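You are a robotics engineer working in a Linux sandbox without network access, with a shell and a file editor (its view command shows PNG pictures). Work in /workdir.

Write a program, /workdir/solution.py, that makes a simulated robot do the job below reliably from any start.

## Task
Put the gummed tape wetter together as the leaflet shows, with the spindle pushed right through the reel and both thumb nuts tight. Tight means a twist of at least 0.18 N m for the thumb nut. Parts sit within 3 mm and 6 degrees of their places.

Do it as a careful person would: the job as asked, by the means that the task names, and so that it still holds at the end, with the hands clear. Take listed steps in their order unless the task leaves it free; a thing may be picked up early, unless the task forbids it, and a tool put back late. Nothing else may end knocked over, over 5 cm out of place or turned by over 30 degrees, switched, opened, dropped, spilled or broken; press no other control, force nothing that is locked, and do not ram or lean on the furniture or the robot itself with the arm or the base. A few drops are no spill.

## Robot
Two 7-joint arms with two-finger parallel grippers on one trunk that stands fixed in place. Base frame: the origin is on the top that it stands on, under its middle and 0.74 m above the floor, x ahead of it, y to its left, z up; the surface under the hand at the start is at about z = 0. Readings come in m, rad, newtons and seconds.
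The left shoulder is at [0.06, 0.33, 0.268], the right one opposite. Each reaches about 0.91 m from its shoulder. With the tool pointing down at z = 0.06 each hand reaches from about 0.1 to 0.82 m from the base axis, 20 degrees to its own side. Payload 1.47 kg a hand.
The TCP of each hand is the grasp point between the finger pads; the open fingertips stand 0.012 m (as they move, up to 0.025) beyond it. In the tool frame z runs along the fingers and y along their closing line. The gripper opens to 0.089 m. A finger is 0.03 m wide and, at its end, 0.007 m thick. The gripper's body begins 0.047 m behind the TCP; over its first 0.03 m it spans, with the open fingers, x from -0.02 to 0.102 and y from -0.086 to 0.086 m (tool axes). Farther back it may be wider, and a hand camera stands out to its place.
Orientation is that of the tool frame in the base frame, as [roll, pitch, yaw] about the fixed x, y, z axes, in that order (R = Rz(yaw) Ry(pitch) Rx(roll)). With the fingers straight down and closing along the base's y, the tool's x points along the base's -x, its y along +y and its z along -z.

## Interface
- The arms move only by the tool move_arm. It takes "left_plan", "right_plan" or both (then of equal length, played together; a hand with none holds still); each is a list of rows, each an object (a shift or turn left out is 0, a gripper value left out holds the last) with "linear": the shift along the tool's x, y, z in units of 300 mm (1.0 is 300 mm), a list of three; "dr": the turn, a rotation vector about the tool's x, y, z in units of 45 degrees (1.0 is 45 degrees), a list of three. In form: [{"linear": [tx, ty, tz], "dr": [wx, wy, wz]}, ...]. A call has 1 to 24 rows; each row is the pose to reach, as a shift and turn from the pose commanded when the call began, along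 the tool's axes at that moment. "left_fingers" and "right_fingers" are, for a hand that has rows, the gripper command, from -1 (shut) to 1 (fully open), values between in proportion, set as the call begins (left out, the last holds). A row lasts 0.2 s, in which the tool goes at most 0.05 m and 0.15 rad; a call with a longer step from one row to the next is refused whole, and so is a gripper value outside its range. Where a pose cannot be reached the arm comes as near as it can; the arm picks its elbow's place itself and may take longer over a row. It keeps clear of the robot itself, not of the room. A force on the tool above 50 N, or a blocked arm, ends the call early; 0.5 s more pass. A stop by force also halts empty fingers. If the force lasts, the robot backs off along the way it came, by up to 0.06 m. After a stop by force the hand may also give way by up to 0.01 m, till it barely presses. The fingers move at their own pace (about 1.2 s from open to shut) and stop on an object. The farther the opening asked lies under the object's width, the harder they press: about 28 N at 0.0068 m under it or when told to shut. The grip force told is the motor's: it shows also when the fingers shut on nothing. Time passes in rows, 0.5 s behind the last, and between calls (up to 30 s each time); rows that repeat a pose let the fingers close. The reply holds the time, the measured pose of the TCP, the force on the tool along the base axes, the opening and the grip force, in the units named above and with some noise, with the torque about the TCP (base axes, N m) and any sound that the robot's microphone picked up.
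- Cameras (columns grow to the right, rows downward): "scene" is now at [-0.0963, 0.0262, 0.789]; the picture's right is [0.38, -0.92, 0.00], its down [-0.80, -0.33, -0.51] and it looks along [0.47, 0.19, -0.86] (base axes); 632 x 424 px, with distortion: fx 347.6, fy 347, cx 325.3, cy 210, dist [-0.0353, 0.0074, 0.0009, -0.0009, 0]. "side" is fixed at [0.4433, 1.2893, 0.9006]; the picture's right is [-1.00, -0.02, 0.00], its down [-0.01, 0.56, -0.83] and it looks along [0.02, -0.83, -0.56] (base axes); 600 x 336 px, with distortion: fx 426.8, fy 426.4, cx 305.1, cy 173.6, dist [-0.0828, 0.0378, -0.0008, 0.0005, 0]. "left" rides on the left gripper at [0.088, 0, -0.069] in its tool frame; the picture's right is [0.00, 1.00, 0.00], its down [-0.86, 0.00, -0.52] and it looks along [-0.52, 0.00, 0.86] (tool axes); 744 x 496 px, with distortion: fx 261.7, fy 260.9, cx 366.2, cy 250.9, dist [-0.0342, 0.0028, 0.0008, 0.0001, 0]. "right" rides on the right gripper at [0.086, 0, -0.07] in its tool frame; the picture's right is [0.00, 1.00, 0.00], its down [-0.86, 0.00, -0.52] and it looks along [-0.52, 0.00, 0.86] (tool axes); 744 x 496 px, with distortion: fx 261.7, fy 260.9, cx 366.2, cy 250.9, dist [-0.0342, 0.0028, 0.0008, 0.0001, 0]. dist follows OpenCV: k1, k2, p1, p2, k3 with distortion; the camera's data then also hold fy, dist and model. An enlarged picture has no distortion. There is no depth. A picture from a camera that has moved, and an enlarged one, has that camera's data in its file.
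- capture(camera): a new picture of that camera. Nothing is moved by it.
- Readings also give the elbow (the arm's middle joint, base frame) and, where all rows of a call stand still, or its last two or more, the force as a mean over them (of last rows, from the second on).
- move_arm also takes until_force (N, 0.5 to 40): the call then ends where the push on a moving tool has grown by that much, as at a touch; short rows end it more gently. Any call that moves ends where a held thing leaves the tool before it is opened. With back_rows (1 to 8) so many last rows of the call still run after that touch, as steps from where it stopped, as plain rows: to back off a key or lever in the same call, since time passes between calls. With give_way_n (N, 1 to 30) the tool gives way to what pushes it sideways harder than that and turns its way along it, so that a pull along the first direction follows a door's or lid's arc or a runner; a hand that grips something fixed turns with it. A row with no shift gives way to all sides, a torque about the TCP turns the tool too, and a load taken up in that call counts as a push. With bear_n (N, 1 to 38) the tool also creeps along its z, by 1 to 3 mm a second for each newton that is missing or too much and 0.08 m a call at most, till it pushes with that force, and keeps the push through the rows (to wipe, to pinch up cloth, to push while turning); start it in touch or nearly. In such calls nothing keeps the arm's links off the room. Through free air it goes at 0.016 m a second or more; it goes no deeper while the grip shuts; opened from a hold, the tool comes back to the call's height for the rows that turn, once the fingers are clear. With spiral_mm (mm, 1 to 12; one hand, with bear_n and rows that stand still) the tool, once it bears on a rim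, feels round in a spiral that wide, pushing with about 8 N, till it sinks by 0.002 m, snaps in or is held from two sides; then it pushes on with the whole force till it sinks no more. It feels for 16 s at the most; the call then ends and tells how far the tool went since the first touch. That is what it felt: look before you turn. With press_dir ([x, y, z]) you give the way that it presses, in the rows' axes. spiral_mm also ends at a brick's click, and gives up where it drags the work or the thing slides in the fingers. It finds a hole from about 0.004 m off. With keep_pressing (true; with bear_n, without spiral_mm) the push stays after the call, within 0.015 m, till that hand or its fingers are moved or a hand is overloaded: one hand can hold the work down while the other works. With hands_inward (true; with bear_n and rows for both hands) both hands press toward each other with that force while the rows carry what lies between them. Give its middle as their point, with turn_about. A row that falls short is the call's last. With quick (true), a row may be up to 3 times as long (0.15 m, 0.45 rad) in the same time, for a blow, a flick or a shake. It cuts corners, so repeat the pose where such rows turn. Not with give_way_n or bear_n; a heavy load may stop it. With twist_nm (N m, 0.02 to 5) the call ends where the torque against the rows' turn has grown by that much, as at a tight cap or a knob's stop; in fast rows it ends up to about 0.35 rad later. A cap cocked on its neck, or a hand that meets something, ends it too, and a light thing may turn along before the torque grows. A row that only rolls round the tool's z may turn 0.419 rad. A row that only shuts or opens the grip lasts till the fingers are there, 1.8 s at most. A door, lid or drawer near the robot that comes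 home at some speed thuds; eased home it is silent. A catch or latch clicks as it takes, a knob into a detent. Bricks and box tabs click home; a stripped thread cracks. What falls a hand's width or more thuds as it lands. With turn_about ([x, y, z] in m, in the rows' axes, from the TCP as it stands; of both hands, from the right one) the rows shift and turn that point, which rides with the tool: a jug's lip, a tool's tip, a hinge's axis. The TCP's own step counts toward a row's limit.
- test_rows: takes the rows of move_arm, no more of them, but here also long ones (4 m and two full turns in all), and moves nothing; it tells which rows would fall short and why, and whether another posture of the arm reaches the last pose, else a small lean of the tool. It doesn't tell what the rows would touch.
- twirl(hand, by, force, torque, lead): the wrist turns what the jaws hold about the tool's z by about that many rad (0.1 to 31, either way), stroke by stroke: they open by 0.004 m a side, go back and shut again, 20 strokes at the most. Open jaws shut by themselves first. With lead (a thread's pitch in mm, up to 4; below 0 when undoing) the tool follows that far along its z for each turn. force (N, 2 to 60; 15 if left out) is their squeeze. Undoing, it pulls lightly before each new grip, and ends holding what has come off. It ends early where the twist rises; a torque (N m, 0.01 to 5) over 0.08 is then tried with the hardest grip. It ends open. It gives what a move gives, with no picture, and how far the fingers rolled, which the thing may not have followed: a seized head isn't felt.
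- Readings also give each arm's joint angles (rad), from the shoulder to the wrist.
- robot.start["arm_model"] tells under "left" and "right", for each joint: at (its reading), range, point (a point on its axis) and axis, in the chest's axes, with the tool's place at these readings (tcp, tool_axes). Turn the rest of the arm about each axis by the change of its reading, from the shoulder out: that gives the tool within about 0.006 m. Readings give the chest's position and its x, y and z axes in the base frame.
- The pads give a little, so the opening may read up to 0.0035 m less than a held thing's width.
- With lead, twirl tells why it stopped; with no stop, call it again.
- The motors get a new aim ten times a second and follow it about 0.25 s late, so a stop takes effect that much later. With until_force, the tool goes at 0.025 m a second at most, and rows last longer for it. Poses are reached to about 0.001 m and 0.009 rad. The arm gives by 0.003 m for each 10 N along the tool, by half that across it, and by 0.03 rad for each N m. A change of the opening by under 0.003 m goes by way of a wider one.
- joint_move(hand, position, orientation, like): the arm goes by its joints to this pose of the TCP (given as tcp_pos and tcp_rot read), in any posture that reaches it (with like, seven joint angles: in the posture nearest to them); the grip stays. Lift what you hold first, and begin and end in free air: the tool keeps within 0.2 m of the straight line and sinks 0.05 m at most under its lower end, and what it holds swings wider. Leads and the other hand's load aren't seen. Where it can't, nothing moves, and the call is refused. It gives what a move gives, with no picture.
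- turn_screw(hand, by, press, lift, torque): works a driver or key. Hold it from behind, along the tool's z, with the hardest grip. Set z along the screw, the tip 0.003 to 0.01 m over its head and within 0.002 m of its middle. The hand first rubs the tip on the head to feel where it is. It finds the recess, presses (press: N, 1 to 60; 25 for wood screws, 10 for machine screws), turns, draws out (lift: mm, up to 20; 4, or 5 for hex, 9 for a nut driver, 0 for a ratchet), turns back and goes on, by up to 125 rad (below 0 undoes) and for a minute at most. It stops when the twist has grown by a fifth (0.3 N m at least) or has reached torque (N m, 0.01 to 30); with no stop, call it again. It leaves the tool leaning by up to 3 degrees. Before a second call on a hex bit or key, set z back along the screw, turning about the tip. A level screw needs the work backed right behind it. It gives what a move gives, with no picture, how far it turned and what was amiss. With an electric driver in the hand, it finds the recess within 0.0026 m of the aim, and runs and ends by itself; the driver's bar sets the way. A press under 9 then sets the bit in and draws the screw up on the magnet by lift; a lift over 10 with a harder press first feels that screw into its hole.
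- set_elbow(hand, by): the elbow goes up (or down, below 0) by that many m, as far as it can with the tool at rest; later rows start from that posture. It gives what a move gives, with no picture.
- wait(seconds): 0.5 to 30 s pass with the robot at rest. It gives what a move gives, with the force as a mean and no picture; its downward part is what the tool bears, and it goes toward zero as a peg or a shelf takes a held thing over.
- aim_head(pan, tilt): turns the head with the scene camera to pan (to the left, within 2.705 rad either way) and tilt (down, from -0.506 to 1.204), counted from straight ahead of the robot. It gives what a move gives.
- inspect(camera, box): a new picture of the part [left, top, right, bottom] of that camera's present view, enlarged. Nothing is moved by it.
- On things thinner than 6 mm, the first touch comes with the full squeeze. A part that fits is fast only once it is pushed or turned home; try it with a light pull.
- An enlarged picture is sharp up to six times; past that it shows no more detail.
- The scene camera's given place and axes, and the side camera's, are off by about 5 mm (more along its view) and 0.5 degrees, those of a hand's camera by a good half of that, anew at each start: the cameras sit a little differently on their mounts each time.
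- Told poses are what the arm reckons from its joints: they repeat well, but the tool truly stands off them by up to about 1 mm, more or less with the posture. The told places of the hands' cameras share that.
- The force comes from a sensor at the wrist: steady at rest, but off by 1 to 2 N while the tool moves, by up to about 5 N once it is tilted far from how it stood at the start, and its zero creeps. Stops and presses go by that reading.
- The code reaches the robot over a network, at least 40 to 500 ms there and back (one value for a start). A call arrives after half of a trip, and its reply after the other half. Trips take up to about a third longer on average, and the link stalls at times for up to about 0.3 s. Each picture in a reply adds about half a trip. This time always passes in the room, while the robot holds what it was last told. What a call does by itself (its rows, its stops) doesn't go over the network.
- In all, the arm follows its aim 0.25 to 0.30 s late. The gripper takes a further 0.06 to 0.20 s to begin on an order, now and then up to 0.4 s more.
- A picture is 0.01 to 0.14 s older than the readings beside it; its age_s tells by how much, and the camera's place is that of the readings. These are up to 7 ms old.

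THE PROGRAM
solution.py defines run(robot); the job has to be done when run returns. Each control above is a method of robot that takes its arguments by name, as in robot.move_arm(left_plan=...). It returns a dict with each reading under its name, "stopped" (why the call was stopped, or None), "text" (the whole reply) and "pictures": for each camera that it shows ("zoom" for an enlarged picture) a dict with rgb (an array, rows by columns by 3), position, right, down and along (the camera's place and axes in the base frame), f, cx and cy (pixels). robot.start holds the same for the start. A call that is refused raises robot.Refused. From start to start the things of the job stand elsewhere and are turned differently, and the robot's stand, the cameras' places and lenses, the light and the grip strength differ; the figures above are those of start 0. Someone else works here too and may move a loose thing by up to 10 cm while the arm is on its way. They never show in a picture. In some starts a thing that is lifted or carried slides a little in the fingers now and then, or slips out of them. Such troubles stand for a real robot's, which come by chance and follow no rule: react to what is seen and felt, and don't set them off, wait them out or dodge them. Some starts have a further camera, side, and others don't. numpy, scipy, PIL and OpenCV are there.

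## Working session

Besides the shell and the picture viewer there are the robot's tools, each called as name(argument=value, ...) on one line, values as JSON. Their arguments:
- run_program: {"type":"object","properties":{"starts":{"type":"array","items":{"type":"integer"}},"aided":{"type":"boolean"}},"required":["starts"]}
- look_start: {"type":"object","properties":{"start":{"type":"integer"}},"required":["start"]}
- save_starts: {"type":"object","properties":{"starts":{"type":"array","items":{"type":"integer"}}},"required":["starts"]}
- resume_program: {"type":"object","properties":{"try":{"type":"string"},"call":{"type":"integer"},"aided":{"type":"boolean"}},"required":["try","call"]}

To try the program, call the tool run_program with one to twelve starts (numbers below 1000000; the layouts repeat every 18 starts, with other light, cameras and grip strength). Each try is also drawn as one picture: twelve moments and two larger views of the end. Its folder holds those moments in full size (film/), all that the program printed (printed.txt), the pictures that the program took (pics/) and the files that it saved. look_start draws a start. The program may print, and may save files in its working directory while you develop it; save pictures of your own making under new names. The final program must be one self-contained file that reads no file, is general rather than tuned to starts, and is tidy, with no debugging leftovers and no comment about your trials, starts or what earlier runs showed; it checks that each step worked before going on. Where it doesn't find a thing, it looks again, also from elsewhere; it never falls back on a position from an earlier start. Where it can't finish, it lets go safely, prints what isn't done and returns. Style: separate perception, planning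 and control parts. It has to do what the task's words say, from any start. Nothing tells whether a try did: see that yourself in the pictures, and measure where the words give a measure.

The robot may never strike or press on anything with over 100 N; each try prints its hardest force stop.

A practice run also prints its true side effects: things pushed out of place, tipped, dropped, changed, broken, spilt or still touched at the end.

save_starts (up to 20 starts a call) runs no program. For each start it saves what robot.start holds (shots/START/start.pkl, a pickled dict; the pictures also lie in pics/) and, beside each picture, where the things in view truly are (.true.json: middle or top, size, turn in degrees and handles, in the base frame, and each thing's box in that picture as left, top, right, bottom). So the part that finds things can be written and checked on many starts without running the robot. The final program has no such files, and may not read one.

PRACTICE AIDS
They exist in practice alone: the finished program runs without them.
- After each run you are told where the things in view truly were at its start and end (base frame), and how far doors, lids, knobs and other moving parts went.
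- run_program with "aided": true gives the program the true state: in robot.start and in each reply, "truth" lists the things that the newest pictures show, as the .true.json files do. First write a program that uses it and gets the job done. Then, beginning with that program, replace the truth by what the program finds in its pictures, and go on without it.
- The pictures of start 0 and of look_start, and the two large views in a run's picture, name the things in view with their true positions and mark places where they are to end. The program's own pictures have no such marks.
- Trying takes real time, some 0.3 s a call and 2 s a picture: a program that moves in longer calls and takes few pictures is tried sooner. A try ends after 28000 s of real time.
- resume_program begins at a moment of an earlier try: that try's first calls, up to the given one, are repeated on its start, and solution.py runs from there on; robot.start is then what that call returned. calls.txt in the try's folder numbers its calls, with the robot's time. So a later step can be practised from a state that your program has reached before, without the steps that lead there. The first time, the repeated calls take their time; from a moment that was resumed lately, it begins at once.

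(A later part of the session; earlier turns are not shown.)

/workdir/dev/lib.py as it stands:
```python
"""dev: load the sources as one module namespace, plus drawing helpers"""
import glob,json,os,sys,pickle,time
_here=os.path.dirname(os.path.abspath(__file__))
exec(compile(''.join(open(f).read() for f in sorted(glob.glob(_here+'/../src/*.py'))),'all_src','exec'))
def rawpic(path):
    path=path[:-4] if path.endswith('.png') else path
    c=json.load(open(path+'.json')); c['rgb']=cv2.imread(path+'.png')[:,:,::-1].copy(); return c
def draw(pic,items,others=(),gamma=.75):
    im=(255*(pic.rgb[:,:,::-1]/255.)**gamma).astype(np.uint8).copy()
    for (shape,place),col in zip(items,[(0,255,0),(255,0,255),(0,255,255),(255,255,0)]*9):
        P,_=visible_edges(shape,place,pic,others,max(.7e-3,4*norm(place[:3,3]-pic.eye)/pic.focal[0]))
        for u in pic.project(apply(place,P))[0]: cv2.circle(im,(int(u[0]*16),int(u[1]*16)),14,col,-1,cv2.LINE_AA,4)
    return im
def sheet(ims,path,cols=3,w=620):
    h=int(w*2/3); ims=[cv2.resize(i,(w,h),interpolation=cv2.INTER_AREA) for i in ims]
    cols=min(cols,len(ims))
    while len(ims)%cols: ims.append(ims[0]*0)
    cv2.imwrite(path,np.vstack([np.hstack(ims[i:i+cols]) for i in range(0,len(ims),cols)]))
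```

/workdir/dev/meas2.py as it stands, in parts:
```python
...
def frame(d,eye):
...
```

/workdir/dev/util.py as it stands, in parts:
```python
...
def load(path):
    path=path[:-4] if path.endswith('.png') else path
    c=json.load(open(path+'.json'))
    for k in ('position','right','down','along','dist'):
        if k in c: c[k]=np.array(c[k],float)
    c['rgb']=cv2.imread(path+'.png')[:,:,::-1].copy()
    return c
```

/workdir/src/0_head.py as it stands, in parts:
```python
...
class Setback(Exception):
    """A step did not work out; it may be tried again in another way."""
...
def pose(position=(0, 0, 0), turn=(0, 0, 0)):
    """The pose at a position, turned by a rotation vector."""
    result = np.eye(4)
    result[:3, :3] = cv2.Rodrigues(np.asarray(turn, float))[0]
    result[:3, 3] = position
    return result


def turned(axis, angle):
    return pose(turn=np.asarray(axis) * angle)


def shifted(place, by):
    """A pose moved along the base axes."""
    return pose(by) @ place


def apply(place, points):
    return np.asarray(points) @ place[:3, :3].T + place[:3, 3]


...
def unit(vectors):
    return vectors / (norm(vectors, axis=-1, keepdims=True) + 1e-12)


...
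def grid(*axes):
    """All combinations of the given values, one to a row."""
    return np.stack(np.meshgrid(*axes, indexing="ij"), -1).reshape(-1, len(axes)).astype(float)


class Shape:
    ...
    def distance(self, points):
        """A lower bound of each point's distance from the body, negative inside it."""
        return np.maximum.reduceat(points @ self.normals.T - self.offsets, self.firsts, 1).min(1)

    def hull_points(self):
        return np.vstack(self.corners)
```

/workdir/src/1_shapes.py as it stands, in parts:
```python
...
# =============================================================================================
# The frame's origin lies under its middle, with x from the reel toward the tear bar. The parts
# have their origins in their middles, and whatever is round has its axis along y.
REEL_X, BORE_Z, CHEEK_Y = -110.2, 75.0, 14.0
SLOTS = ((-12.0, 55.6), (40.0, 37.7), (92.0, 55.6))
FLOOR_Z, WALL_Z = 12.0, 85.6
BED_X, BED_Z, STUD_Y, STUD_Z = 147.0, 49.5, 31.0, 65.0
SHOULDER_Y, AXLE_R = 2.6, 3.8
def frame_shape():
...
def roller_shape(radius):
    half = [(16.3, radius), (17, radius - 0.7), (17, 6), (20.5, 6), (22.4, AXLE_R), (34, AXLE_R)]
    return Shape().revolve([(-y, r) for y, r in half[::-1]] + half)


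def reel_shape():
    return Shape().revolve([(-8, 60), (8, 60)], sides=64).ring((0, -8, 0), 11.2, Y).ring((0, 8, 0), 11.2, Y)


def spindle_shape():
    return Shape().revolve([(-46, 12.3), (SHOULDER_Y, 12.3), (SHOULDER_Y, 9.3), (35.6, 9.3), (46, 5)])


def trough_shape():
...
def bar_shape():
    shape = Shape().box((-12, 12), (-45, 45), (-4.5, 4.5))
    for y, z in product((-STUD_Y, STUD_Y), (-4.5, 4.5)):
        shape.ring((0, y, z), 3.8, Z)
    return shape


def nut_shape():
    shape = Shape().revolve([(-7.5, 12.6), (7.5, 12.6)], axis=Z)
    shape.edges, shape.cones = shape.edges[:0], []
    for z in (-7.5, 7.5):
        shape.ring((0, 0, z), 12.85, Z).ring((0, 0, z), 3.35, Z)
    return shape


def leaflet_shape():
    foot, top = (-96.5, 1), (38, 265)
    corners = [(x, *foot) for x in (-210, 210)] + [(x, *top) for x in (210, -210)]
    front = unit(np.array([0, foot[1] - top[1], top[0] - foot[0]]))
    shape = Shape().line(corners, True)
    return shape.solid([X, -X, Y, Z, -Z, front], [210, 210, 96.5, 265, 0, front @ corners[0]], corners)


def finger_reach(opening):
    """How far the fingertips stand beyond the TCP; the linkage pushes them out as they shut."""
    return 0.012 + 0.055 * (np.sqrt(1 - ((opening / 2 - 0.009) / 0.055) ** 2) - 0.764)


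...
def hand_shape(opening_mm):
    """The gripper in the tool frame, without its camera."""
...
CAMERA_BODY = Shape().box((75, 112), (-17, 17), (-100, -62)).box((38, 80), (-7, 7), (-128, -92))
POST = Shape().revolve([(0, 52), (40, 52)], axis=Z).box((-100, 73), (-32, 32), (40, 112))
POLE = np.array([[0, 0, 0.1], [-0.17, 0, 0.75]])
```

View /workdir/tmp/a.png

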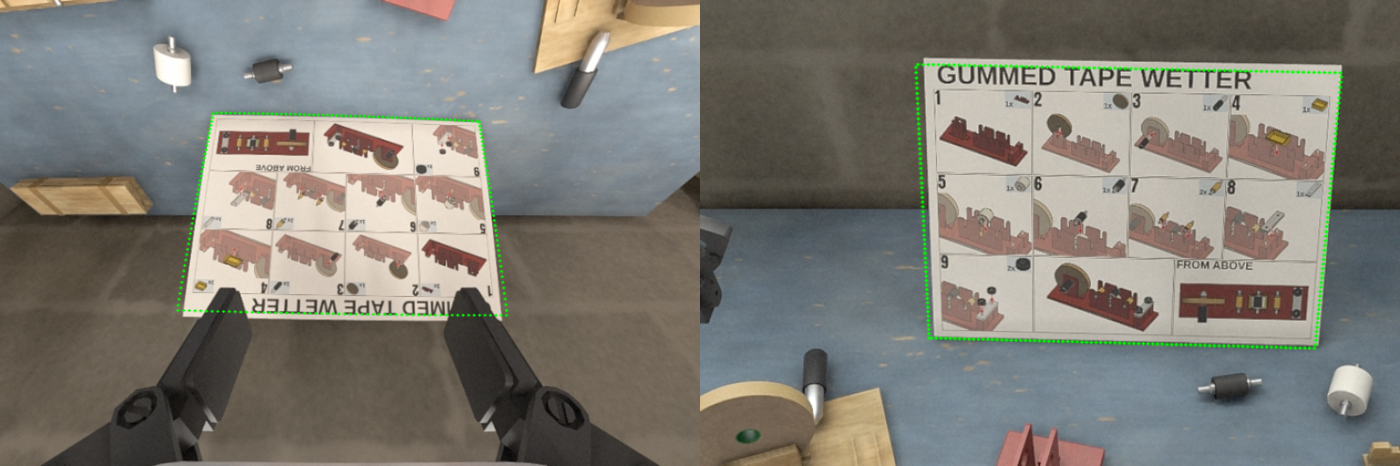

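```bash
cd /workdir/src; sed -i 's/foot, top = (-96.5, 1), (38, 265)/foot, top = (-95, 1), (50, 265)/' 1_shapes.py
cat >> 1_shapes.py <<'EOF'
DOWN = np.diag([-1.0, 1.0, -1.0, 1.0])


@dataclass(frozen=True, eq=False)
class Kind:
    """A kind of thing and, for a part, the ways to hold it."""
    name: str
    shape: Shape
    rest: float = 0.0            # height of its origin as it lies ready
    width: float = 0.0           # between the fingers
    grip: tuple = (0, 0, 90)     # where it is held: along y, fingertips below the origin, turn in degrees
    shallow: float = 0.0         # by how much the fingertips may stop short of that
    flips: tuple = (0, 180)      # turns about the upright that leave it the same
    rolls: tuple = (0,)          # turns about its axis that are worth trying
    pitches: tuple = (0,)        # leans of the hand about the closing line

    def alike(self):
        """The turns that leave the part the same, each with how far it leans the hand."""
        return [(turned(Z, flip * DEG) @ turned(Y, roll * DEG), abs(roll)) for flip in self.flips for roll in self.rolls]

    def hold(self, pitch, short):
        """The tool's pose in the part's frame."""
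        along, depth, turn = self.grip
        back = (depth - short) * MM - finger_reach(self.width)
        return pose(Y * along * MM, Z * turn * DEG) @ DOWN @ turned(Y, pitch * DEG) @ pose(Z * back)


LEANS = (0, -6, 6, -12, 12, -20, 20)
FRAME = Kind("frame", frame_shape())
LEAFLET = Kind("leaflet", leaflet_shape(), flips=(0,))
REEL = Kind("reel", reel_shape(), 0.068, 0.016, (0, -33, 0), 5, rolls=LEANS)
SPINDLE = Kind("spindle", spindle_shape(), 0.0125, 0.0246, (-25, 8, 90), 4, (0,), LEANS, (0, -8, 8, -16, 16))
TROUGH = Kind("trough", trough_shape(), 0.011, 0.0555, (0, 2, 90), 4, pitches=(0, -5, 5))
WETTING = Kind("wetting roller", roller_shape(20), 0.020, 0.040, (0, 5, 90), 1, rolls=LEANS, pitches=(0, -5, 5))
PRESSURE = Kind("pressure roller", roller_shape(12), 0.012, 0.024, (0, 7, 90), 3, rolls=LEANS, pitches=(0, -7, 7))
GUIDE = Kind("guide roller", roller_shape(9), 0.031, 0.018, (0, 6, 90), 2, rolls=LEANS, pitches=(0, -6, 6))
BAR = Kind("tear bar", bar_shape(), 0.0045, 0.024, (0, 2.5, 90), 3, pitches=(0, -10, 10))
NUT = Kind("thumb nut", nut_shape(), 0.0075, 0.0255, (0, 4, 0), 2, tuple(range(0, 360, 30)))


def seat(x, y, z):
    return pose(np.array([x, y, z]) * MM)


# The leaflet's steps: what goes where in the frame.
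STEPS = (
    (REEL, seat(REEL_X, 0, FLOOR_Z + 60)),
    (SPINDLE, seat(REEL_X, -CHEEK_Y - SHOULDER_Y, BORE_Z)),
    (TROUGH, seat(SLOTS[1][0], 0, FLOOR_Z + 11)),
    (WETTING, seat(SLOTS[1][0], 0, SLOTS[1][1] + AXLE_R)),
    (PRESSURE, seat(SLOTS[1][0], 0, SLOTS[1][1] + AXLE_R + 32)),
    (GUIDE, seat(SLOTS[0][0], 0, SLOTS[0][1] + AXLE_R)),
    (GUIDE, seat(SLOTS[2][0], 0, SLOTS[2][1] + AXLE_R)),
    (BAR, seat(BED_X, 0, BED_Z + 4.5)),
    (NUT, seat(BED_X, -STUD_Y, BED_Z + 16.5)),
    (NUT, seat(BED_X, STUD_Y, BED_Z + 16.5)),
)


@dataclass(eq=False)
class Thing:
    kind: Kind
    place: np.ndarray
    seat: np.ndarray = None      # its pose in the frame, once it is fitted
EOF
cat > 4_plan.py <<'EOF'


# =============================================================================================
# Planning: the arms, the room around them, grasps and routes
# =============================================================================================

class Arm:
    """The kinematics of one arm, for many postures at a time."""

    def __init__(self, model, chest):
        self.zero = np.array(model["at"])
        self.low, self.high = np.array(model["range"]).T
        self.points = apply(chest, model["point"])
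        self.axes = unit(np.array(model["axis"]) @ chest[:3, :3].T)
        self.tool = pose(model["tcp"])
        self.tool[:3, :3] = Rotation.from_matrix(np.array(model["tool_axes"]).T).as_matrix()
        self.tool = chest @ self.tool
        self.shoulder = self.points[0]

    def forward(self, postures):
        """The joints' points and axes and the tool's pose."""
        carried = np.tile(np.eye(4), (len(postures), 1, 1))
        points, axes = [], []
        for point, axis, angles in zip(self.points, self.axes, (postures - self.zero).T):
            points.append(carried[:, :3, :3] @ point + carried[:, :3, 3])
            axes.append(carried[:, :3, :3] @ axis)
            cross = np.cross(np.eye(3), axis)
            joint = np.tile(np.eye(4), (len(postures), 1, 1))
            joint[:, :3, :3] += np.sin(angles)[:, None, None] * cross + (1 - np.cos(angles))[:, None, None] * (cross @ cross)
            joint[:, :3, 3] = point - joint[:, :3, :3] @ point
            carried = carried @ joint
        return np.stack(points, 1), np.stack(axes, 1), carried @ self.tool

    def tool_at(self, posture):
        return self.forward(np.array([posture]))[2][0]

    def solve(self, targets, seeds, locked, rounds=25):
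        """Postures near the seeds that reach the targets with one joint locked, and whether they do."""
        postures = np.array(seeds, float)
        for _ in range(rounds):
            points, axes, tools = self.forward(postures)
            turn = Rotation.from_matrix(targets[:, :3, :3] @ tools[:, :3, :3].swapaxes(1, 2)).as_rotvec()
            error = np.c_[targets[:, :3, 3] - tools[:, :3, 3], 0.3 * turn]
            slopes = np.concatenate([np.cross(axes, tools[:, None, :3, 3] - points), 0.3 * axes], 2)
            slopes[:, locked] = 0
            step = (slopes @ np.linalg.solve(slopes.swapaxes(1, 2) @ slopes + 2e-4 * np.eye(6), error[..., None]))[..., 0]
            postures += step / np.maximum(1, norm(step, axis=1) / 0.5)[:, None]
            postures[:, :6] = np.clip(postures[:, :6], self.low[:6] + 0.06, self.high[:6] - 0.06)
        return postures, norm(error, axis=1) < 0.5 * MM

    def reach(self, targets, swivel=0.0):
        """Postures for the targets with the elbow up or, given a swivel of the forearm, to one side."""
        toward = targets[:, :3, 3] - self.shoulder
        seeds = np.tile([0, 0, 0, 1.8, 0, 1.3, 0.0], (len(targets), 1))
        seeds[:, 0] = np.arctan2(toward[:, 1], toward[:, 0]) * self.axes[0, 2]
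        _, axes, tools = self.forward(seeds)
        seeds[:, 6] = np.arctan2((np.cross(tools[:, :3, 0], targets[:, :3, 0]) * axes[:, 6]).sum(1),
                                 (tools[:, :3, 0] * targets[:, :3, 0]).sum(1))
        postures, reached = self.solve(targets, seeds, 2)
        if swivel:
            for share in (0.25, 0.5, 0.75, 1, 1):
                postures[:, 4] = swivel * share
                postures, reached = self.solve(targets, postures, 4, 8)
        postures[:, 6] = (postures[:, 6] + np.pi) % (2 * np.pi) - np.pi
        return postures, reached & (abs(postures[:, 6]) < self.high[6] - 0.12)

    def strain(self, postures):
        """A cost for joints near their ends and for an arm near full stretch."""
        points = self.forward(postures)[0]
        spare = np.minimum(postures - self.low, self.high - postures)
        stretch = norm(points[:, 4] - self.shoulder, axis=1)
        return (np.maximum(0, 1 - spare / [0.4, 0.4, 0.4, 0.25, 0.4, 0.4, 0.8]) ** 2).sum(1) * 3 \
            + np.maximum(0, (stretch - 0.61) / 0.02) ** 2

    def column(self):
        """Balls (x, y, z, radius) round the part of the arm that stays where it is."""
        return np.array([(*self.shoulder[:2], z, 0.056) for z in np.arange(0, self.shoulder[2] + 0.02, 0.025)])

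    def links(self, postures):
        """Balls round the links: those of the shoulder first, those of the wrist last."""
        points, axes, tools = self.forward(postures)
        shoulder, elbow, wrist = points[:, 0], points[:, 3], points[:, 4]
        flange = tools[:, :3, 3] - 0.19 * tools[:, :3, 2]
        balls = [(shoulder + side * 0.06 * axes[:, 1], 0.06) for side in (-1, 1)]
        balls += [(elbow + side * 0.05 * axes[:, 3], 0.058) for side in (-1, 1)]
        balls += [(shoulder + (points[:, 2] - shoulder) * share, 0.07) for share in (0.25, 0.5, 0.75)]
        balls += [(elbow + (wrist - elbow) * share, 0.07) for share in (0.2, 0.4, 0.6, 0.8)]
        balls += [(wrist + side * 0.035 * axes[:, 5], 0.052) for side in (-1, 1)]
        balls += [(points[:, 6] + (flange - points[:, 6]) * share, 0.045) for share in (-0.7, 0, 1)]
        return np.stack([np.c_[centres, np.full(len(centres), radius)] for centres, radius in balls], 1)


def surface_points(shape, spacing):
    """Points spread over the faces of a shape made of boxes."""
    points = []
    for corners in shape.corners:
        low, high = corners.min(0), corners.max(0)
        block = grid(*(np.linspace(a, b, max(2, round((b - a) / spacing) + 1)) for a, b in zip(low, high)))
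        points.append(block[(np.isclose(block, low) | np.isclose(block, high)).any(1)])
    return np.vstack(points)


@lru_cache(None)
def hand_points(opening_mm):
    fine = surface_points(hand_shape(opening_mm), 0.008)
    coarse = surface_points(hand_shape(opening_mm), 0.018)
    return np.vstack([fine[fine[:, 2] > -0.03], coarse[coarse[:, 2] <= -0.03], surface_points(CAMERA_BODY, 0.015)])


def ball_gaps(balls, others):
    """The least gap from each ball to any of the others."""
    return (norm(balls[..., None, :3] - others[:, :3], axis=-1) - others[:, 3]).min(-1) - balls[..., 3]


class Room:
    """What is known of the place: the things in it, its walls and the robot's own fixed parts."""
    FAR = 0.06

    def __init__(self, arms):
        self.arms = arms
        self.things = []
        self.walls = np.zeros((0, 3))
        self.pole = np.c_[np.linspace(*POLE, 24), np.full(24, 0.022)]

    def find(self, kind):
        return [thing for thing in self.things if thing.kind is kind]

    def bodies(self, skip=()):
        return [(thing.kind.shape, thing.place) for thing in self.things if thing not in skip]

    def fixed_balls(self):
        return np.vstack([self.pole, *(arm.column() for arm in self.arms.values())])

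    def point_gaps(self, points, skip=(), radius=0.0):
        """How far points (or balls) are from things and walls, up to FAR. The bench does not count."""
        flat = points.reshape(-1, 3)
        radius = np.broadcast_to(radius, points.shape[:-1]).reshape(-1)
        gaps = np.full(len(flat), self.FAR)
        for normal_x, normal_y, offset in self.walls:
            gaps = np.minimum(gaps, offset - flat[:, :2] @ (normal_x, normal_y) - radius)
        for shape, place in [*self.bodies(skip), (POST, np.eye(4))]:
            corners = shape.hull_points()
            local = apply(inv(place), flat)
            outside = np.maximum(corners.min(0) - local, local - corners.max(0)).max(1) - radius
            near = np.flatnonzero(outside < self.FAR)
            for chunk in np.array_split(near, len(near) // 20000 + 1) if len(near) else ():
                gaps[chunk] = np.minimum(gaps[chunk], shape.distance(local[chunk]) - radius[chunk])
        return gaps.reshape(points.shape[:-1])

    def hand_gaps(self, tools, points, skip=(), balls=None):
        """The least gap round points that ride on the tool, for each of its poses."""
        moved = points @ tools[:, :3, :3].swapaxes(1, 2) + tools[:, None, :3, 3]
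        gaps = self.point_gaps(moved, skip).min(1)
        balls = self.fixed_balls() if balls is None else np.vstack([self.fixed_balls(), balls])
        for ball in balls:
            near = norm(tools[:, :3, 3] - ball[:3], axis=1) < 0.3 + ball[3]
            if near.any():
                gaps[near] = np.minimum(gaps[near], norm(moved[near] - ball[:3], axis=2).min(1) - ball[3])
        return gaps

    def arm_gaps(self, hand, postures, balls=None):
        """The least gap round the links. Of the other arm only the column counts, and the given balls."""
        links = self.arms[hand].links(postures)
        others = [self.pole, self.arms[other_hand(hand)].column()] + ([] if balls is None else [balls])
        gaps = np.minimum(self.point_gaps(links[..., :3], radius=links[..., 3]), ball_gaps(links, np.vstack(others)))
        return np.minimum(gaps[:, 2:].min(1), ball_gaps(links[:, -5:], self.arms[hand].column()).min(1) + 0.01)

    def arm_balls(self, hand, postures):
        """Balls round a whole arm with its hand, in all the given postures."""
        postures = np.atleast_2d(postures)
        spots = np.array([(0, 0, -0.02, 0.06), (0, 0, -0.07, 0.085), (0, 0, -0.13, 0.06), (0.09, 0, -0.08, 0.03)])
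        tools = self.arms[hand].forward(postures)[2]
        return np.vstack([*self.arms[hand].links(postures), *(np.c_[apply(t, spots[:, :3]), spots[:, 3]] for t in tools)])


def other_hand(hand):
    return HANDS[1 - HANDS.index(hand)]


@dataclass(eq=False)
class Stance:
    """A way for an arm to stand ready at `ready` and go straight on from there to `work`."""
    hand: str
    work: np.ndarray
    ready: np.ndarray
    posture: np.ndarray          # at `ready`
    work_posture: np.ndarray
    cost: float
    index: int                   # which of the asked poses it is for


def stances(room, hand, works, readies, opening, skip=(), least_gap=2 * MM, swivels=(0,)):
    """The stances that reach the asked poses and keep clear of everything, cheapest first."""
    arm, works, readies = room.arms[hand], np.array(works), np.array(readies)
    points = hand_points(round(opening / MM))
    found = []
    index = np.flatnonzero((points @ works[:, 2, :3].T + works[:, 2, 3]).min(0) > 1.2 * MM)
    gaps = np.full(len(works), np.nan)
    for swivel in swivels if len(index) else ():
        low, reached = arm.reach(works[index], swivel)
        high, also = arm.solve(readies[index], low, 4 if swivel else 2, 12)
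        good = reached & also & (abs(high[:, 6]) < arm.high[6] - 0.12)
        if not good.any():
            continue
        low, high, chosen = low[good], high[good], index[good]
        fresh = chosen[np.isnan(gaps[chosen])]
        if len(fresh):
            halfway = works[fresh].copy()
            halfway[:, :3, 3] = (works[fresh, :3, 3] + readies[fresh, :3, 3]) / 2
            gaps[fresh] = np.min([room.hand_gaps(tools, points, skip) for tools in (works[fresh], halfway, readies[fresh])], 0)
        arm_gaps = np.minimum(room.arm_gaps(hand, low), room.arm_gaps(hand, high))
        costs = np.maximum(arm.strain(low), arm.strain(high)) + 2 * abs(swivel) \
            + 0.04 / np.maximum(gaps[chosen], MM) + 0.08 / np.maximum(arm_gaps, MM)
        found += [Stance(hand, works[i], readies[i], high[k], low[k], costs[k], i)
                  for k, i in enumerate(chosen) if gaps[i] > least_gap and arm_gaps[k] > 3 * MM]
    return sorted(found, key=lambda stance: stance.cost)


def route_gap(room, hand, waypoints, points, skip, balls):
    """How much room there is along a route in joint space, beyond what its two ends have."""
    arm = room.arms[hand]
    path = np.vstack([np.linspace(a, b, int(abs(b - a).max() / 0.05) + 2) for a, b in zip(waypoints, waypoints[1:])])
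    tools = arm.forward(path)[2]
    gaps = np.min([room.hand_gaps(tools, points, skip, balls), room.arm_gaps(hand, path, balls),
                   (points @ tools[:, 2, :3].T + tools[:, 2, 3]).min(0)], 0)
    travelled = np.r_[0, np.cumsum(abs(np.diff(path, axis=0)).max(1))]
    wanted = np.minimum(gaps[0] + 0.04 * travelled, gaps[-1] + 0.04 * (travelled[-1] - travelled)) - 3 * MM
    return (gaps - np.minimum(wanted, 0.025)).min()


def plan_route(room, hand, start, goal, points, skip, balls):
    """Waypoints in joint space from one posture to another, as low and direct as is clear."""
    arm = room.arms[hand]
    ends = np.array([start, goal])
    tools = arm.forward(ends)[2]
    routes = [[start, goal]]
    for height, inward in ((0.14, 0), (0.19, 0), (0.24, 0), (0.3, 0), (0.3, 0.5), (0.37, 0.5), (0.37, 1), (0.46, 1)):
        raised = tools.copy()
        raised[:, 2, 3] = np.maximum(raised[:, 2, 3], height)
        outward = raised[:, :2, 3] - arm.shoulder[:2]
        raised[:, :2, 3] += inward * (0.27 * unit(outward) - outward)
        vias = arm.solve(raised, ends, 2)[0]
        vias[:, 6] = np.clip(vias[:, 6], arm.low[6] + 0.1, arm.high[6] - 0.1)
        first, second = ([via] if abs(via - end).max() > 0.03 else [] for via, end in zip(vias, ends))
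        routes += [[start, *first, *second, goal]] if first or second else []
    best, best_gap = None, -0.018
    for route in routes:
        gap = route_gap(room, hand, route, points, skip, balls)
        if gap > 0:
            return route[1:]
        if gap > best_gap:
            best, best_gap = route[1:], gap
    if best is None:
        raise Setback(f"no clear route for the {hand} arm")
    return best


def plan_parking(room, hand, avoid):
    """Postures in which the arm is out of the way of the given balls, best first."""
    arm = room.arms[hand]
    outward = np.sign(arm.shoulder[1])
    spots = grid(outward * np.arange(-40, 130, 20) * DEG, (0.24, 0.34), (0.3, 0.42))
    tools = np.array([pose((*arm.shoulder[:2], 0), Z * bearing) @ pose((reach, 0, height), Z * outward * np.pi / 2) @ DOWN
                      for bearing, reach, height in spots])
    postures, reached = arm.reach(tools)
    gaps = np.minimum(room.hand_gaps(tools, hand_points(89), balls=avoid), room.arm_gaps(hand, postures, avoid))
    merit = np.where(reached, gaps, -1) - 0.004 * abs(outward * spots[:, 0] - 1.0)
    return [postures[i] for i in np.argsort(-merit)[:4] if reached[i] and gaps[i] > 0]
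EOF
cd ../dev; cat > truth.py <<'EOF'
from lib import *
np.set_printoptions(precision=3,suppress=True,linewidth=170)
NAMES={'tape wetter frame':FRAME,'leaflet':LEAFLET,'gummed tape reel':REEL,'reel spindle':SPINDLE,'water trough':TROUGH,'wetting roller':WETTING,'pressure roller':PRESSURE,'guide roller':GUIDE,'tear bar':BAR,'thumb nut':NUT}
def layout(i):
    th={}
    for f in sorted(glob.glob(f'/workdir/shots/{i}/pics/*.true.json')):
        for t in json.load(open(f))['things']: th[(t['name'],tuple(t['centre']))]=t
    return list(th.values())
def truth_place(t):
    k=NAMES.get(t['name']); c=list(t['centre'])
    if k in (FRAME,LEAFLET) or k is None: c[2]=0
    p=pose(c,Z*t['yaw']*DEG)
    if k is SPINDLE and c[2]>0.014: p=p@turned(X,t['tilt']*DEG)
    return p
def start_of(i): return pickle.load(open(f'/workdir/shots/{i}/start.pkl','rb'))
def room_of(i):
    s=start_of(i); room=Room({h:Arm(s['arm_model'][h],pose(s['chest position'])) for h in HANDS})
    for t in layout(i):
        if t['name'] in NAMES: room.things.append(Thing(NAMES[t['name']],truth_place(t)))
    L=room.find(LEAFLET)[0].place; room.walls=np.array([[*L[:2,1],L[:2,1]@L[:2,3]+.12]])
    return room
EOF
cat > t2.py <<'EOF'
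from truth import *
for i in map(int,sys.argv[1:]):
    room=room_of(i); F=room.find(FRAME)[0].place; print('--',i); t0=time.time()
    for kind,st in STEPS:
        th=[t for t in room.find(kind) if t.seat is None][0]; out=[]
        for hand in HANDS:
            best=None
            for pitch in kind.pitches:
                al=kind.alike(); res=[]
                for short in (0,kind.shallow):
                    H=kind.hold(pitch,short)
                    w=[th.place@a@H for a,_ in al]
                    a=stances(room,hand,w,[x@pose((0,0,-.09)) for x in w],kind.width+.014,[th],swivels=(0,-.7,.7,-1.4,1.4))
                    if a: break
                if not a: continue
                w=[F@st@x@H for x,_ in al]
                b=stances(room,hand,w,[shifted(x,(0,0,.07)) for x in w],kind.width+.008,[th]+room.find(REEL)*(kind is SPINDLE and 0))
                if not b: best=best or (99,pitch,'noseat'); continue
                a=min(a,key=lambda s:s.cost+al[s.index][1]*.15); b=min(b,key=lambda s:s.cost+al[s.index][1]*.15)
                c=a.cost+b.cost+.15*(al[a.index][1]+al[b.index][1])+.3*abs(pitch)
                if not best or c<best[0]: best=(round(float(c),1),pitch,short,al[a.index][1],round(float(a.posture[4]),1),round(float(a.cost),1),al[b.index][1])
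                if c<9: break
            out.append(best)
        if min([o[0] if o else 99 for o in out])>9 or len(sys.argv)<3: print(f'{kind.name:16}',th.place[:2,3],out)
        th.seat=st; th.place=F@st
    print(round(time.time()-t0,1),'s')
EOF
python3 t2.py 17; python3 t2.py 0 1 2 3 4 5 6 7 8 9 10 11 12 13 14 15 16
```

```text
-- 17
reel             [0.41  0.336] [(7.7, 0, 0, 0, 0.0, 2.0, 0), (10.8, 0, 0, 20, 0.3, 2.1, 0)]
spindle          [0.495 0.304] [(9.5, 0, 0, 0, 0.0, 2.1, 0), (99, 16, 'noseat')]
trough           [0.25  0.279] [(23.3, -5, 0, 0, 0.7, 6.0, 0), (17.3, 0, 0, 0, 0.0, 2.0, 0)]
wetting roller   [ 0.489 -0.248] [(16.1, 0, 0, 6, 0.1, 4.0, 0), (13.5, 0, 0, 0, 0.0, 2.3, 0)]
pressure roller  [ 0.5   -0.126] [(10.3, 0, 0, 0, 0.0, 2.8, 0), (10.3, 0, 0, 0, 0.0, 2.8, 0)]
guide roller     [ 0.389 -0.343] [(13.8, 0, 0, 12, 0.1, 2.5, 6), (12.2, 0, 0, 0, 0.0, 2.8, 6)]
guide roller     [ 0.393 -0.457] [None, (8.8, 0, 0, 0, 0.0, 2.0, 0)]
tear bar         [ 0.304 -0.093] [(16.4, -10, 3, 0, -0.1, 2.1, 0), (13.4, 0, 0, 0, 0.0, 2.4, 0)]
thumb nut        [ 0.177 -0.173] [(99, 0, 'noseat'), None]
thumb nut        [ 0.343 -0.2  ] [(12.0, 0, 0, 0, 0.0, 2.0, 0), (11.6, 0, 0, 0, 0.0, 2.0, 0)]
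13.1 s
-- 0
spindle          [0.684 0.348] [(10.6, 0, 0, 0, -0.1, 2.5, 0), None]
trough           [0.48  0.301] [(19.3, 0, 0, 0, 0.0, 4.0, 0), None]
wetting roller   [ 0.375 -0.138] [(16.2, 0, 0, 6, -0.1, 4.1, 0), (16.8, 0, 0, 12, -0.3, 3.9, 0)]
pressure roller  [0.235 0.05 ] [(10.5, 0, 0, 0, 0.0, 3.0, 0), (10.5, 0, 0, 0, -0.0, 3.0, 0)]
guide roller     [ 0.174 -0.048] [(12.3, 0, 0, 0, 0.0, 2.9, 6), (12.3, 0, 0, 0, -0.0, 2.9, 6)]
guide roller     [ 0.081 -0.115] [(11.4, 0, 0, 0, 0.0, 4.6, 0), (13.4, 0, 0, 6, 0.1, 5.7, 0)]
tear bar         [0.325 0.235] [(12.7, 0, 0, 0, 0.0, 2.0, 0), (12.7, 0, 0, 0, 0.0, 2.0, 0)]
thumb nut        [0.249 0.314] [None, (11.7, 0, 0, 0, 0.0, 2.3, 0)]
thumb nut        [0.18  0.188] [None, (11.3, 0, 0, 0, 0.0, 2.0, 0)]
13.1 s
-- 1
spindle          [0.394 0.46 ] [(9.5, 0, 0, 0, 0.0, 2.0, 0), None]
trough           [0.325 0.393] [(19.2, 0, 0, 0, 0.0, 3.1, 0), None]
wetting roller   [0.159 0.195] [(17.7, 0, 0, 20, 0.1, 2.9, 0), (14.5, 0, 0, 0, 0.0, 3.4, 0)]
pressure roller  [ 0.034 -0.178] [(12.0, 0, 0, 0, -0.7, 4.1, 0), (18.1, -7, 3, 12, 0.7, 5.8, 0)]
guide roller     [ 0.231 -0.043] [(12.3, 0, 0, 0, 0.0, 2.8, 6), (12.3, 0, 0, 0, -0.0, 2.8, 6)]
guide roller     [ 0.145 -0.119] [(13.0, 0, 0, 0, 0.0, 2.8, 6), (11.2, 0, 0, 12, 0.1, 2.6, 0)]
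tear bar         [0.252 0.112] [(99, 0, 'noseat'), (16.8, 0, 0, 0, 0.7, 4.3, 0)]
thumb nut        [0.048 0.113] [(99, 0, 'noseat'), (18.9, 0, 0, 0, -0.7, 5.9, 0)]
thumb nut        [ 0.123 -0.023] [None, None]
14.1 s
-- 2
spindle          [0.703 0.336] [(11.4, 0, 0, 0, 0.0, 2.4, 0), None]
trough           [0.329 0.244] [(17.7, 0, 0, 0, 0.0, 2.4, 0), (17.7, 0, 0, 0, -0.0, 2.4, 0)]
wetting roller   [0.192 0.256] [(17.6, 0, 0, 20, -0.1, 3.4, 0), (14.1, 0, 0, 0, -0.0, 3.0, 0)]
pressure roller  [ 0.035 -0.168] [(12.2, 0, 0, 0, -0.7, 4.7, 0), (17.1, 7, 3, 12, -0.0, 4.9, 0)]
guide roller     [ 0.154 -0.011] [(13.7, 0, 0, 6, 0.1, 3.4, 6), (13.7, 0, 0, 6, 0.0, 3.4, 6)]
guide roller     [ 0.083 -0.101] [(12.6, 0, 0, 0, 0.0, 5.8, 0), (13.7, 0, 0, 0, -0.0, 7.0, 0)]
tear bar         [ 0.193 -0.136] [(13.1, 0, 0, 0, 0.0, 2.5, 0), (14.4, 0, 0, 0, -0.0, 3.8, 0)]
thumb nut        [0.232 0.129] [(12.4, 0, 0, 0, 0.0, 3.0, 0), (11.9, 0, 0, 0, -0.0, 2.5, 0)]
thumb nut        [0.285 0.105] [(13.2, 0, 0, 0, 0.0, 3.9, 0), (12.9, 0, 0, 0, -0.0, 3.6, 0)]
14.3 s
-- 3
spindle          [ 0.061 -0.085] [(19.6, -8, 4, 12, -0.7, 9.9, 0), None]
trough           [ 0.38  -0.057] [(19.5, 0, 0, 0, -0.0, 4.1, 0), (19.5, 0, 0, 0, -0.0, 4.1, 0)]
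wetting roller   [ 0.685 -0.602] [None, (13.2, 0, 0, 0, 0.0, 2.1, 0)]
pressure roller  [ 0.746 -0.425] [None, (10.0, 0, 0, 0, 0.0, 2.5, 0)]
guide roller     [ 0.559 -0.421] [None, (12.3, 0, 0, 0, 0.0, 2.8, 6)]
tear bar         [ 0.197 -0.211] [(18.3, 0, 0, 0, 0.0, 4.7, 0), None]
thumb nut        [ 0.334 -0.372] [None, (12.5, 0, 0, 0, -0.0, 3.2, 0)]
thumb nut        [ 0.326 -0.448] [None, (11.3, 0, 0, 0, -0.0, 2.0, 0)]
14.3 s
-- 4
spindle          [ 0.14  -0.012] [(30.1, 8, 4, 12, 1.4, 16.7, 0), (25.1, 8, 4, 12, 0.3, 8.2, 12)]
trough           [ 0.249 -0.161] [None, None]
wetting roller   [ 0.653 -0.332] [None, (13.5, 0, 0, 0, 0.0, 2.4, 0)]
pressure roller  [ 0.345 -0.413] [None, (10.6, 0, 0, 0, 0.0, 3.1, 0)]
guide roller     [ 0.566 -0.446] [None, (12.2, 0, 0, 0, 0.0, 2.8, 6)]
tear bar         [ 0.122 -0.112] [(16.9, 0, 0, 0, 0.0, 3.4, 0), (16.6, 0, 0, 0, -0.7, 6.0, 0)]
thumb nut        [ 0.233 -0.361] [(99, 0, 'noseat'), None]
thumb nut        [ 0.328 -0.457] [None, (11.3, 0, 0, 0, 0.0, 2.0, 0)]
15.1 s
-- 5
spindle          [0.255 0.008] [(12.4, -8, 4, 6, 0.5, 3.6, 0), (13.9, -8, 4, 6, 0.0, 3.6, 0)]
trough           [ 0.357 -0.339] [(22.4, 5, 0, 0, 0.0, 5.1, 0), (19.1, 0, 0, 0, -0.0, 3.7, 0)]
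wetting roller   [ 0.753 -0.294] [None, (14.1, 0, 0, 0, -0.0, 3.0, 0)]
pressure roller  [ 0.769 -0.528] [None, (17.9, 0, 0, 6, -0.1, 9.5, 0)]
guide roller     [ 0.62  -0.412] [None, (12.3, 0, 0, 0, -0.0, 2.8, 6)]
tear bar         [ 0.232 -0.306] [(99, 0, 'noseat'), None]
thumb nut        [ 0.428 -0.305] [None, (11.8, 0, 0, 0, -0.0, 2.4, 0)]
thumb nut        [ 0.374 -0.416] [None, (11.3, 0, 0, 0, -0.0, 2.0, 0)]
12.6 s
-- 6
spindle          [ 0.124 -0.015] [None, None]
trough           [ 0.157 -0.211] [None, None]
wetting roller   [ 0.244 -0.43 ] [(23.3, 0, 0, 20, -0.7, 7.9, 0), (20.1, 0, 0, 6, 0.1, 8.0, 0)]
pressure roller  [ 0.735 -0.457] [None, (11.5, 0, 0, 0, 0.0, 4.0, 0)]
guide roller     [ 0.579 -0.395] [None, (12.2, 0, 0, 0, 0.0, 2.8, 6)]
tear bar         [ 0.204 -0.428] [None, (19.1, -10, 3, 0, -0.7, 5.5, 0)]
thumb nut        [ 0.351 -0.486] [None, (11.3, 0, 0, 0, 0.0, 2.0, 0)]
thumb nut        [ 0.48  -0.432] [None, (12.1, 0, 0, 0, 0.0, 2.8, 0)]
14.5 s
-- 7
spindle          [0.419 0.62 ] [(11.6, 0, 0, 0, -0.7, 4.0, 0), None]
trough           [0.346 0.324] [(18.9, 0, 0, 0, -0.0, 3.6, 0), (22.0, 0, 0, 0, -0.0, 6.7, 0)]
wetting roller   [0.429 0.082] [(15.9, 0, 0, 6, -0.1, 3.9, 0), (15.9, 0, 0, 6, 0.1, 3.9, 0)]
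pressure roller  [0.14  0.201] [(18.9, -7, 3, 12, 0.7, 6.7, 0), (10.7, 0, 0, 0, -0.0, 3.2, 0)]
guide roller     [ 0.149 -0.023] [(14.3, 0, 0, 6, 0.1, 3.9, 6), (14.3, 0, 0, 6, 0.1, 3.9, 6)]
guide roller     [ 0.054 -0.088] [(17.3, 0, 0, 12, -1.4, 8.8, 0), (17.4, 0, 0, 0, 0.0, 10.6, 0)]
tear bar         [0.182 0.274] [None, (16.0, 0, 0, 0, -0.0, 5.4, 0)]
thumb nut        [0.246 0.223] [None, (12.2, 0, 0, 0, -0.0, 2.9, 0)]
thumb nut        [0.224 0.083] [(14.7, 0, 0, 0, -0.0, 5.4, 0), (15.1, 0, 0, 0, -0.0, 5.7, 0)]
13.6 s
-- 8
reel             [0.194 0.089] [(10.1, 0, 0, 0, 0.0, 2.0, 0), (11.4, 0, 0, 0, 0.0, 2.0, 6)]
spindle          [0.367 0.083] [(14.1, 0, 0, 0, 0.0, 2.2, 20), (11.6, -8, 0, 0, -0.1, 2.1, 0)]
trough           [ 0.183 -0.155] [(18.1, 0, 0, 0, 0.0, 2.8, 0), (23.6, 5, 0, 0, 0.7, 6.3, 0)]
wetting roller   [ 0.773 -0.423] [None, (17.7, 0, 0, 6, 0.1, 5.6, 0)]
pressure roller  [ 0.308 -0.452] [None, (11.4, 0, 0, 0, 0.0, 3.9, 0)]
guide roller     [ 0.572 -0.481] [None, (12.3, 0, 0, 0, 0.0, 2.8, 6)]
tear bar         [ 0.538 -0.233] [(18.8, 10, 3, 0, -0.2, 5.1, 0), (13.4, 0, 0, 0, 0.0, 2.8, 0)]
thumb nut        [ 0.382 -0.399] [None, (11.5, 0, 0, 0, 0.0, 2.2, 0)]
thumb nut        [ 0.485 -0.38 ] [None, (11.3, 0, 0, 0, 0.0, 2.0, 0)]
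12.5 s
-- 9
spindle          [0.512 0.359] [(9.7, 0, 0, 0, -0.0, 2.2, 0), None]
trough           [0.534 0.111] [(19.2, 0, 0, 0, -0.0, 3.9, 0), (19.2, 0, 0, 0, 0.0, 3.9, 0)]
wetting roller   [ 0.342 -0.103] [(14.9, 0, 0, 0, -0.0, 3.8, 0), (14.2, 0, 0, 0, 0.0, 3.0, 0)]
pressure roller  [0.222 0.083] [None, None]
guide roller     [ 0.161 -0.122] [(12.7, 0, 0, 0, -0.0, 3.2, 6), (13.3, 0, 0, 12, 0.1, 2.0, 6)]
guide roller     [ 0.055 -0.167] [(11.1, 0, 0, 0, -0.7, 4.3, 0), (16.4, 0, 0, 20, 0.7, 6.6, 0)]
tear bar         [0.186 0.289] [None, (17.8, 10, 3, 0, 0.1, 3.9, 0)]
thumb nut        [0.213 0.197] [None, (11.9, 0, 0, 0, 0.0, 2.1, 0)]
thumb nut        [0.148 0.116] [(13.8, 0, 0, 0, -0.0, 4.5, 0), (13.8, 0, 0, 0, 0.0, 3.0, 0)]
14.0 s
-- 10
spindle          [0.673 0.328] [(10.7, 0, 0, 0, 0.0, 2.7, 0), None]
trough           [0.334 0.383] [(17.3, 0, 0, 0, 0.0, 2.0, 0), None]
wetting roller   [ 0.263 -0.074] [(13.8, 0, 0, 0, 0.0, 2.7, 0), (13.8, 0, 0, 0, -0.0, 2.7, 0)]
pressure roller  [0.139 0.136] [(22.5, 0, 0, 6, -0.7, 14.1, 0), (16.8, 0, 0, 0, -0.0, 9.3, 0)]
guide roller     [ 0.171 -0.013] [(12.4, 0, 0, 0, 0.0, 2.9, 6), (12.4, 0, 0, 0, -0.0, 2.9, 6)]
guide roller     [ 0.09  -0.094] [(13.2, 0, 0, 6, -0.1, 5.6, 0), (14.7, 0, 0, 0, -0.0, 8.0, 0)]
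tear bar         [0.19  0.197] [None, (13.2, 0, 0, 0, -0.0, 2.6, 0)]
thumb nut        [0.254 0.14 ] [(12.7, 0, 0, 0, 0.0, 3.3, 0), (12.2, 0, 0, 0, -0.0, 2.9, 0)]
thumb nut        [0.093 0.059] [None, None]
12.6 s
-- 11
spindle          [ 0.161 -0.147] [(17.9, 0, 4, 12, -0.1, 10.1, 0), (20.6, 0, 4, 12, -0.2, 10.3, 6)]
trough           [ 0.46  -0.068] [(18.1, 0, 0, 0, -0.0, 2.7, 0), (18.1, 0, 0, 0, 0.0, 2.7, 0)]
wetting roller   [ 0.753 -0.563] [None, (16.4, 0, 0, 12, -0.2, 3.5, 0)]
pressure roller  [ 0.752 -0.38 ] [None, (10.1, 0, 0, 0, 0.0, 2.6, 0)]
guide roller     [ 0.595 -0.427] [None, (12.3, 0, 0, 0, 0.0, 2.8, 6)]
tear bar         [ 0.262 -0.253] [(99, 0, 'noseat'), (20.9, 10, 3, 0, 0.7, 7.3, 0)]
thumb nut        [ 0.273 -0.332] [(99, 0, 'noseat'), None]
thumb nut        [ 0.429 -0.464] [None, (11.3, 0, 0, 0, -0.0, 2.0, 0)]
12.5 s
-- 12
spindle          [0.515 0.171] [(18.3, 0, 0, 6, -0.7, 8.5, 6), (16.7, 0, 0, 6, -0.1, 7.5, 0)]
trough           [0.465 0.4  ] [(17.3, 0, 0, 0, -0.0, 2.0, 0), None]
wetting roller   [ 0.204 -0.142] [(13.3, 0, 0, 0, -0.0, 2.2, 0), (14.5, 0, 0, 0, -0.0, 3.3, 0)]
pressure roller  [0.109 0.184] [(18.4, 7, 3, 12, 0.7, 6.2, 0), (10.7, 0, 0, 0, -0.0, 3.2, 0)]
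guide roller     [0.175 0.002] [(12.3, 0, 0, 0, -0.0, 2.8, 6), (12.3, 0, 0, 0, -0.0, 2.8, 6)]
guide roller     [ 0.097 -0.082] [(14.4, 0, 0, 0, -0.0, 7.7, 0), (14.9, 0, 0, 0, -0.0, 8.2, 0)]
tear bar         [ 0.28 -0.06] [(12.9, 0, 0, 0, -0.0, 2.3, 0), (12.8, 0, 0, 0, -0.0, 2.1, 0)]
thumb nut        [0.216 0.139] [(14.8, 0, 0, 0, 0.0, 5.5, 0), (15.0, 0, 0, 0, -0.0, 5.7, 0)]
thumb nut        [0.131 0.085] [(17.7, 0, 0, 0, -0.0, 8.4, 0), (17.1, 0, 0, 0, -0.0, 7.8, 0)]
12.6 s
-- 13
spindle          [0.664 0.241] [(12.4, 0, 0, 0, -0.0, 4.8, 0), None]
trough           [0.535 0.435] [(17.4, 0, 0, 0, -0.0, 2.0, 0), None]
wetting roller   [0.156 0.266] [(29.4, 5, 0, 20, -0.7, 9.2, 0), (20.2, 0, 0, 20, 0.5, 6.0, 0)]
pressure roller  [ 0.325 -0.066] [(9.9, 0, 0, 0, -0.0, 2.4, 0), (10.3, 0, 0, 0, -0.0, 2.8, 0)]
guide roller     [0.201 0.001] [(12.2, 0, 0, 0, -0.0, 2.8, 6), (12.2, 0, 0, 0, -0.0, 2.8, 6)]
guide roller     [ 0.126 -0.085] [(12.9, 0, 0, 20, -0.2, 3.2, 0), (13.5, 0, 0, 12, 0.1, 4.9, 0)]
tear bar         [0.343 0.264] [(13.3, 0, 0, 0, -0.0, 2.7, 0), (13.3, 0, 0, 0, 0.0, 2.7, 0)]
thumb nut        [0.237 0.166] [(13.4, 0, 0, 0, -0.0, 4.1, 0), (11.9, 0, 0, 0, -0.0, 2.6, 0)]
thumb nut        [0.115 0.117] [(15.4, 0, 0, 0, 0.7, 6.1, 0), (12.5, 0, 0, 0, -0.0, 3.1, 0)]
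11.8 s
-- 14
spindle          [0.447 0.415] [(9.5, 0, 0, 0, -0.0, 2.0, 0), None]
trough           [0.271 0.165] [(18.1, 0, 0, 0, -0.0, 2.7, 0), (17.9, 0, 0, 0, 0.0, 2.6, 0)]
wetting roller   [ 0.097 -0.036] [None, None]
pressure roller  [ 0.287 -0.096] [(10.2, 0, 0, 0, -0.0, 2.7, 0), (11.1, 0, 0, 0, 0.0, 3.6, 0)]
guide roller     [ 0.172 -0.084] [(12.4, 0, 0, 0, -0.0, 3.0, 6), (12.5, 0, 0, 0, 0.0, 3.1, 6)]
tear bar         [0.307 0.346] [(13.4, 0, 0, 0, -0.0, 2.7, 0), (99, -10, 'noseat')]
thumb nut        [0.233 0.08 ] [(14.4, 0, 0, 0, -0.0, 5.1, 0), (99, 0, 'noseat')]
thumb nut        [0.186 0.051] [(11.7, 0, 0, 0, -0.0, 2.3, 0), (99, 0, 'noseat')]
12.5 s
-- 15
spindle          [0.699 0.255] [(17.6, 0, 4, 12, 0.2, 9.7, 0), None]
trough           [0.535 0.456] [(19.4, 0, 0, 0, -0.0, 4.1, 0), None]
wetting roller   [0.221 0.279] [(16.7, 0, 0, 20, 0.1, 2.6, 0), (13.7, 0, 0, 0, 0.0, 2.6, 0)]
pressure roller  [ 0.054 -0.173] [(13.0, 0, 0, 0, -0.7, 5.5, 0), None]
guide roller     [ 0.299 -0.06 ] [(13.0, 0, 0, 0, -0.0, 3.5, 6), (12.3, 0, 0, 0, 0.0, 2.8, 6)]
tear bar         [0.349 0.393] [(13.5, 0, 0, 0, -0.0, 2.8, 0), None]
thumb nut        [0.142 0.157] [None, (11.3, 0, 0, 0, -0.0, 2.0, 0)]
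thumb nut        [ 0.163 -0.008] [(12.4, 0, 0, 0, -0.0, 3.1, 0), (12.4, 0, 0, 0, -0.0, 3.1, 0)]
12.2 s
-- 16
spindle          [0.617 0.357] [(9.8, 0, 0, 0, 0.0, 2.0, 0), None]
trough           [0.377 0.334] [(19.4, 0, 0, 0, 0.0, 4.1, 0), (23.4, 5, 0, 0, -0.0, 6.1, 0)]
wetting roller   [ 0.172 -0.255] [(16.2, 0, 0, 12, 0.2, 3.3, 0), (19.9, 0, 0, 20, 0.7, 5.7, 0)]
pressure roller  [0.218 0.13 ] [(11.8, 0, 0, 0, 0.0, 4.3, 0), (11.4, 0, 0, 0, 0.0, 3.9, 0)]
guide roller     [ 0.351 -0.085] [(14.1, 0, 0, 0, -0.7, 4.6, 6), (12.5, 0, 0, 0, 0.0, 3.0, 6)]
tear bar         [0.283 0.191] [(15.6, 0, 0, 0, -0.7, 5.0, 0), (13.7, 0, 0, 0, 0.0, 3.1, 0)]
thumb nut        [0.182 0.294] [None, (16.9, 0, 0, 0, 0.0, 7.6, 0)]
thumb nut        [0.162 0.046] [(12.5, 0, 0, 0, 0.0, 3.2, 0), (12.5, 0, 0, 0, 0.0, 3.2, 0)]
10.5 s
```

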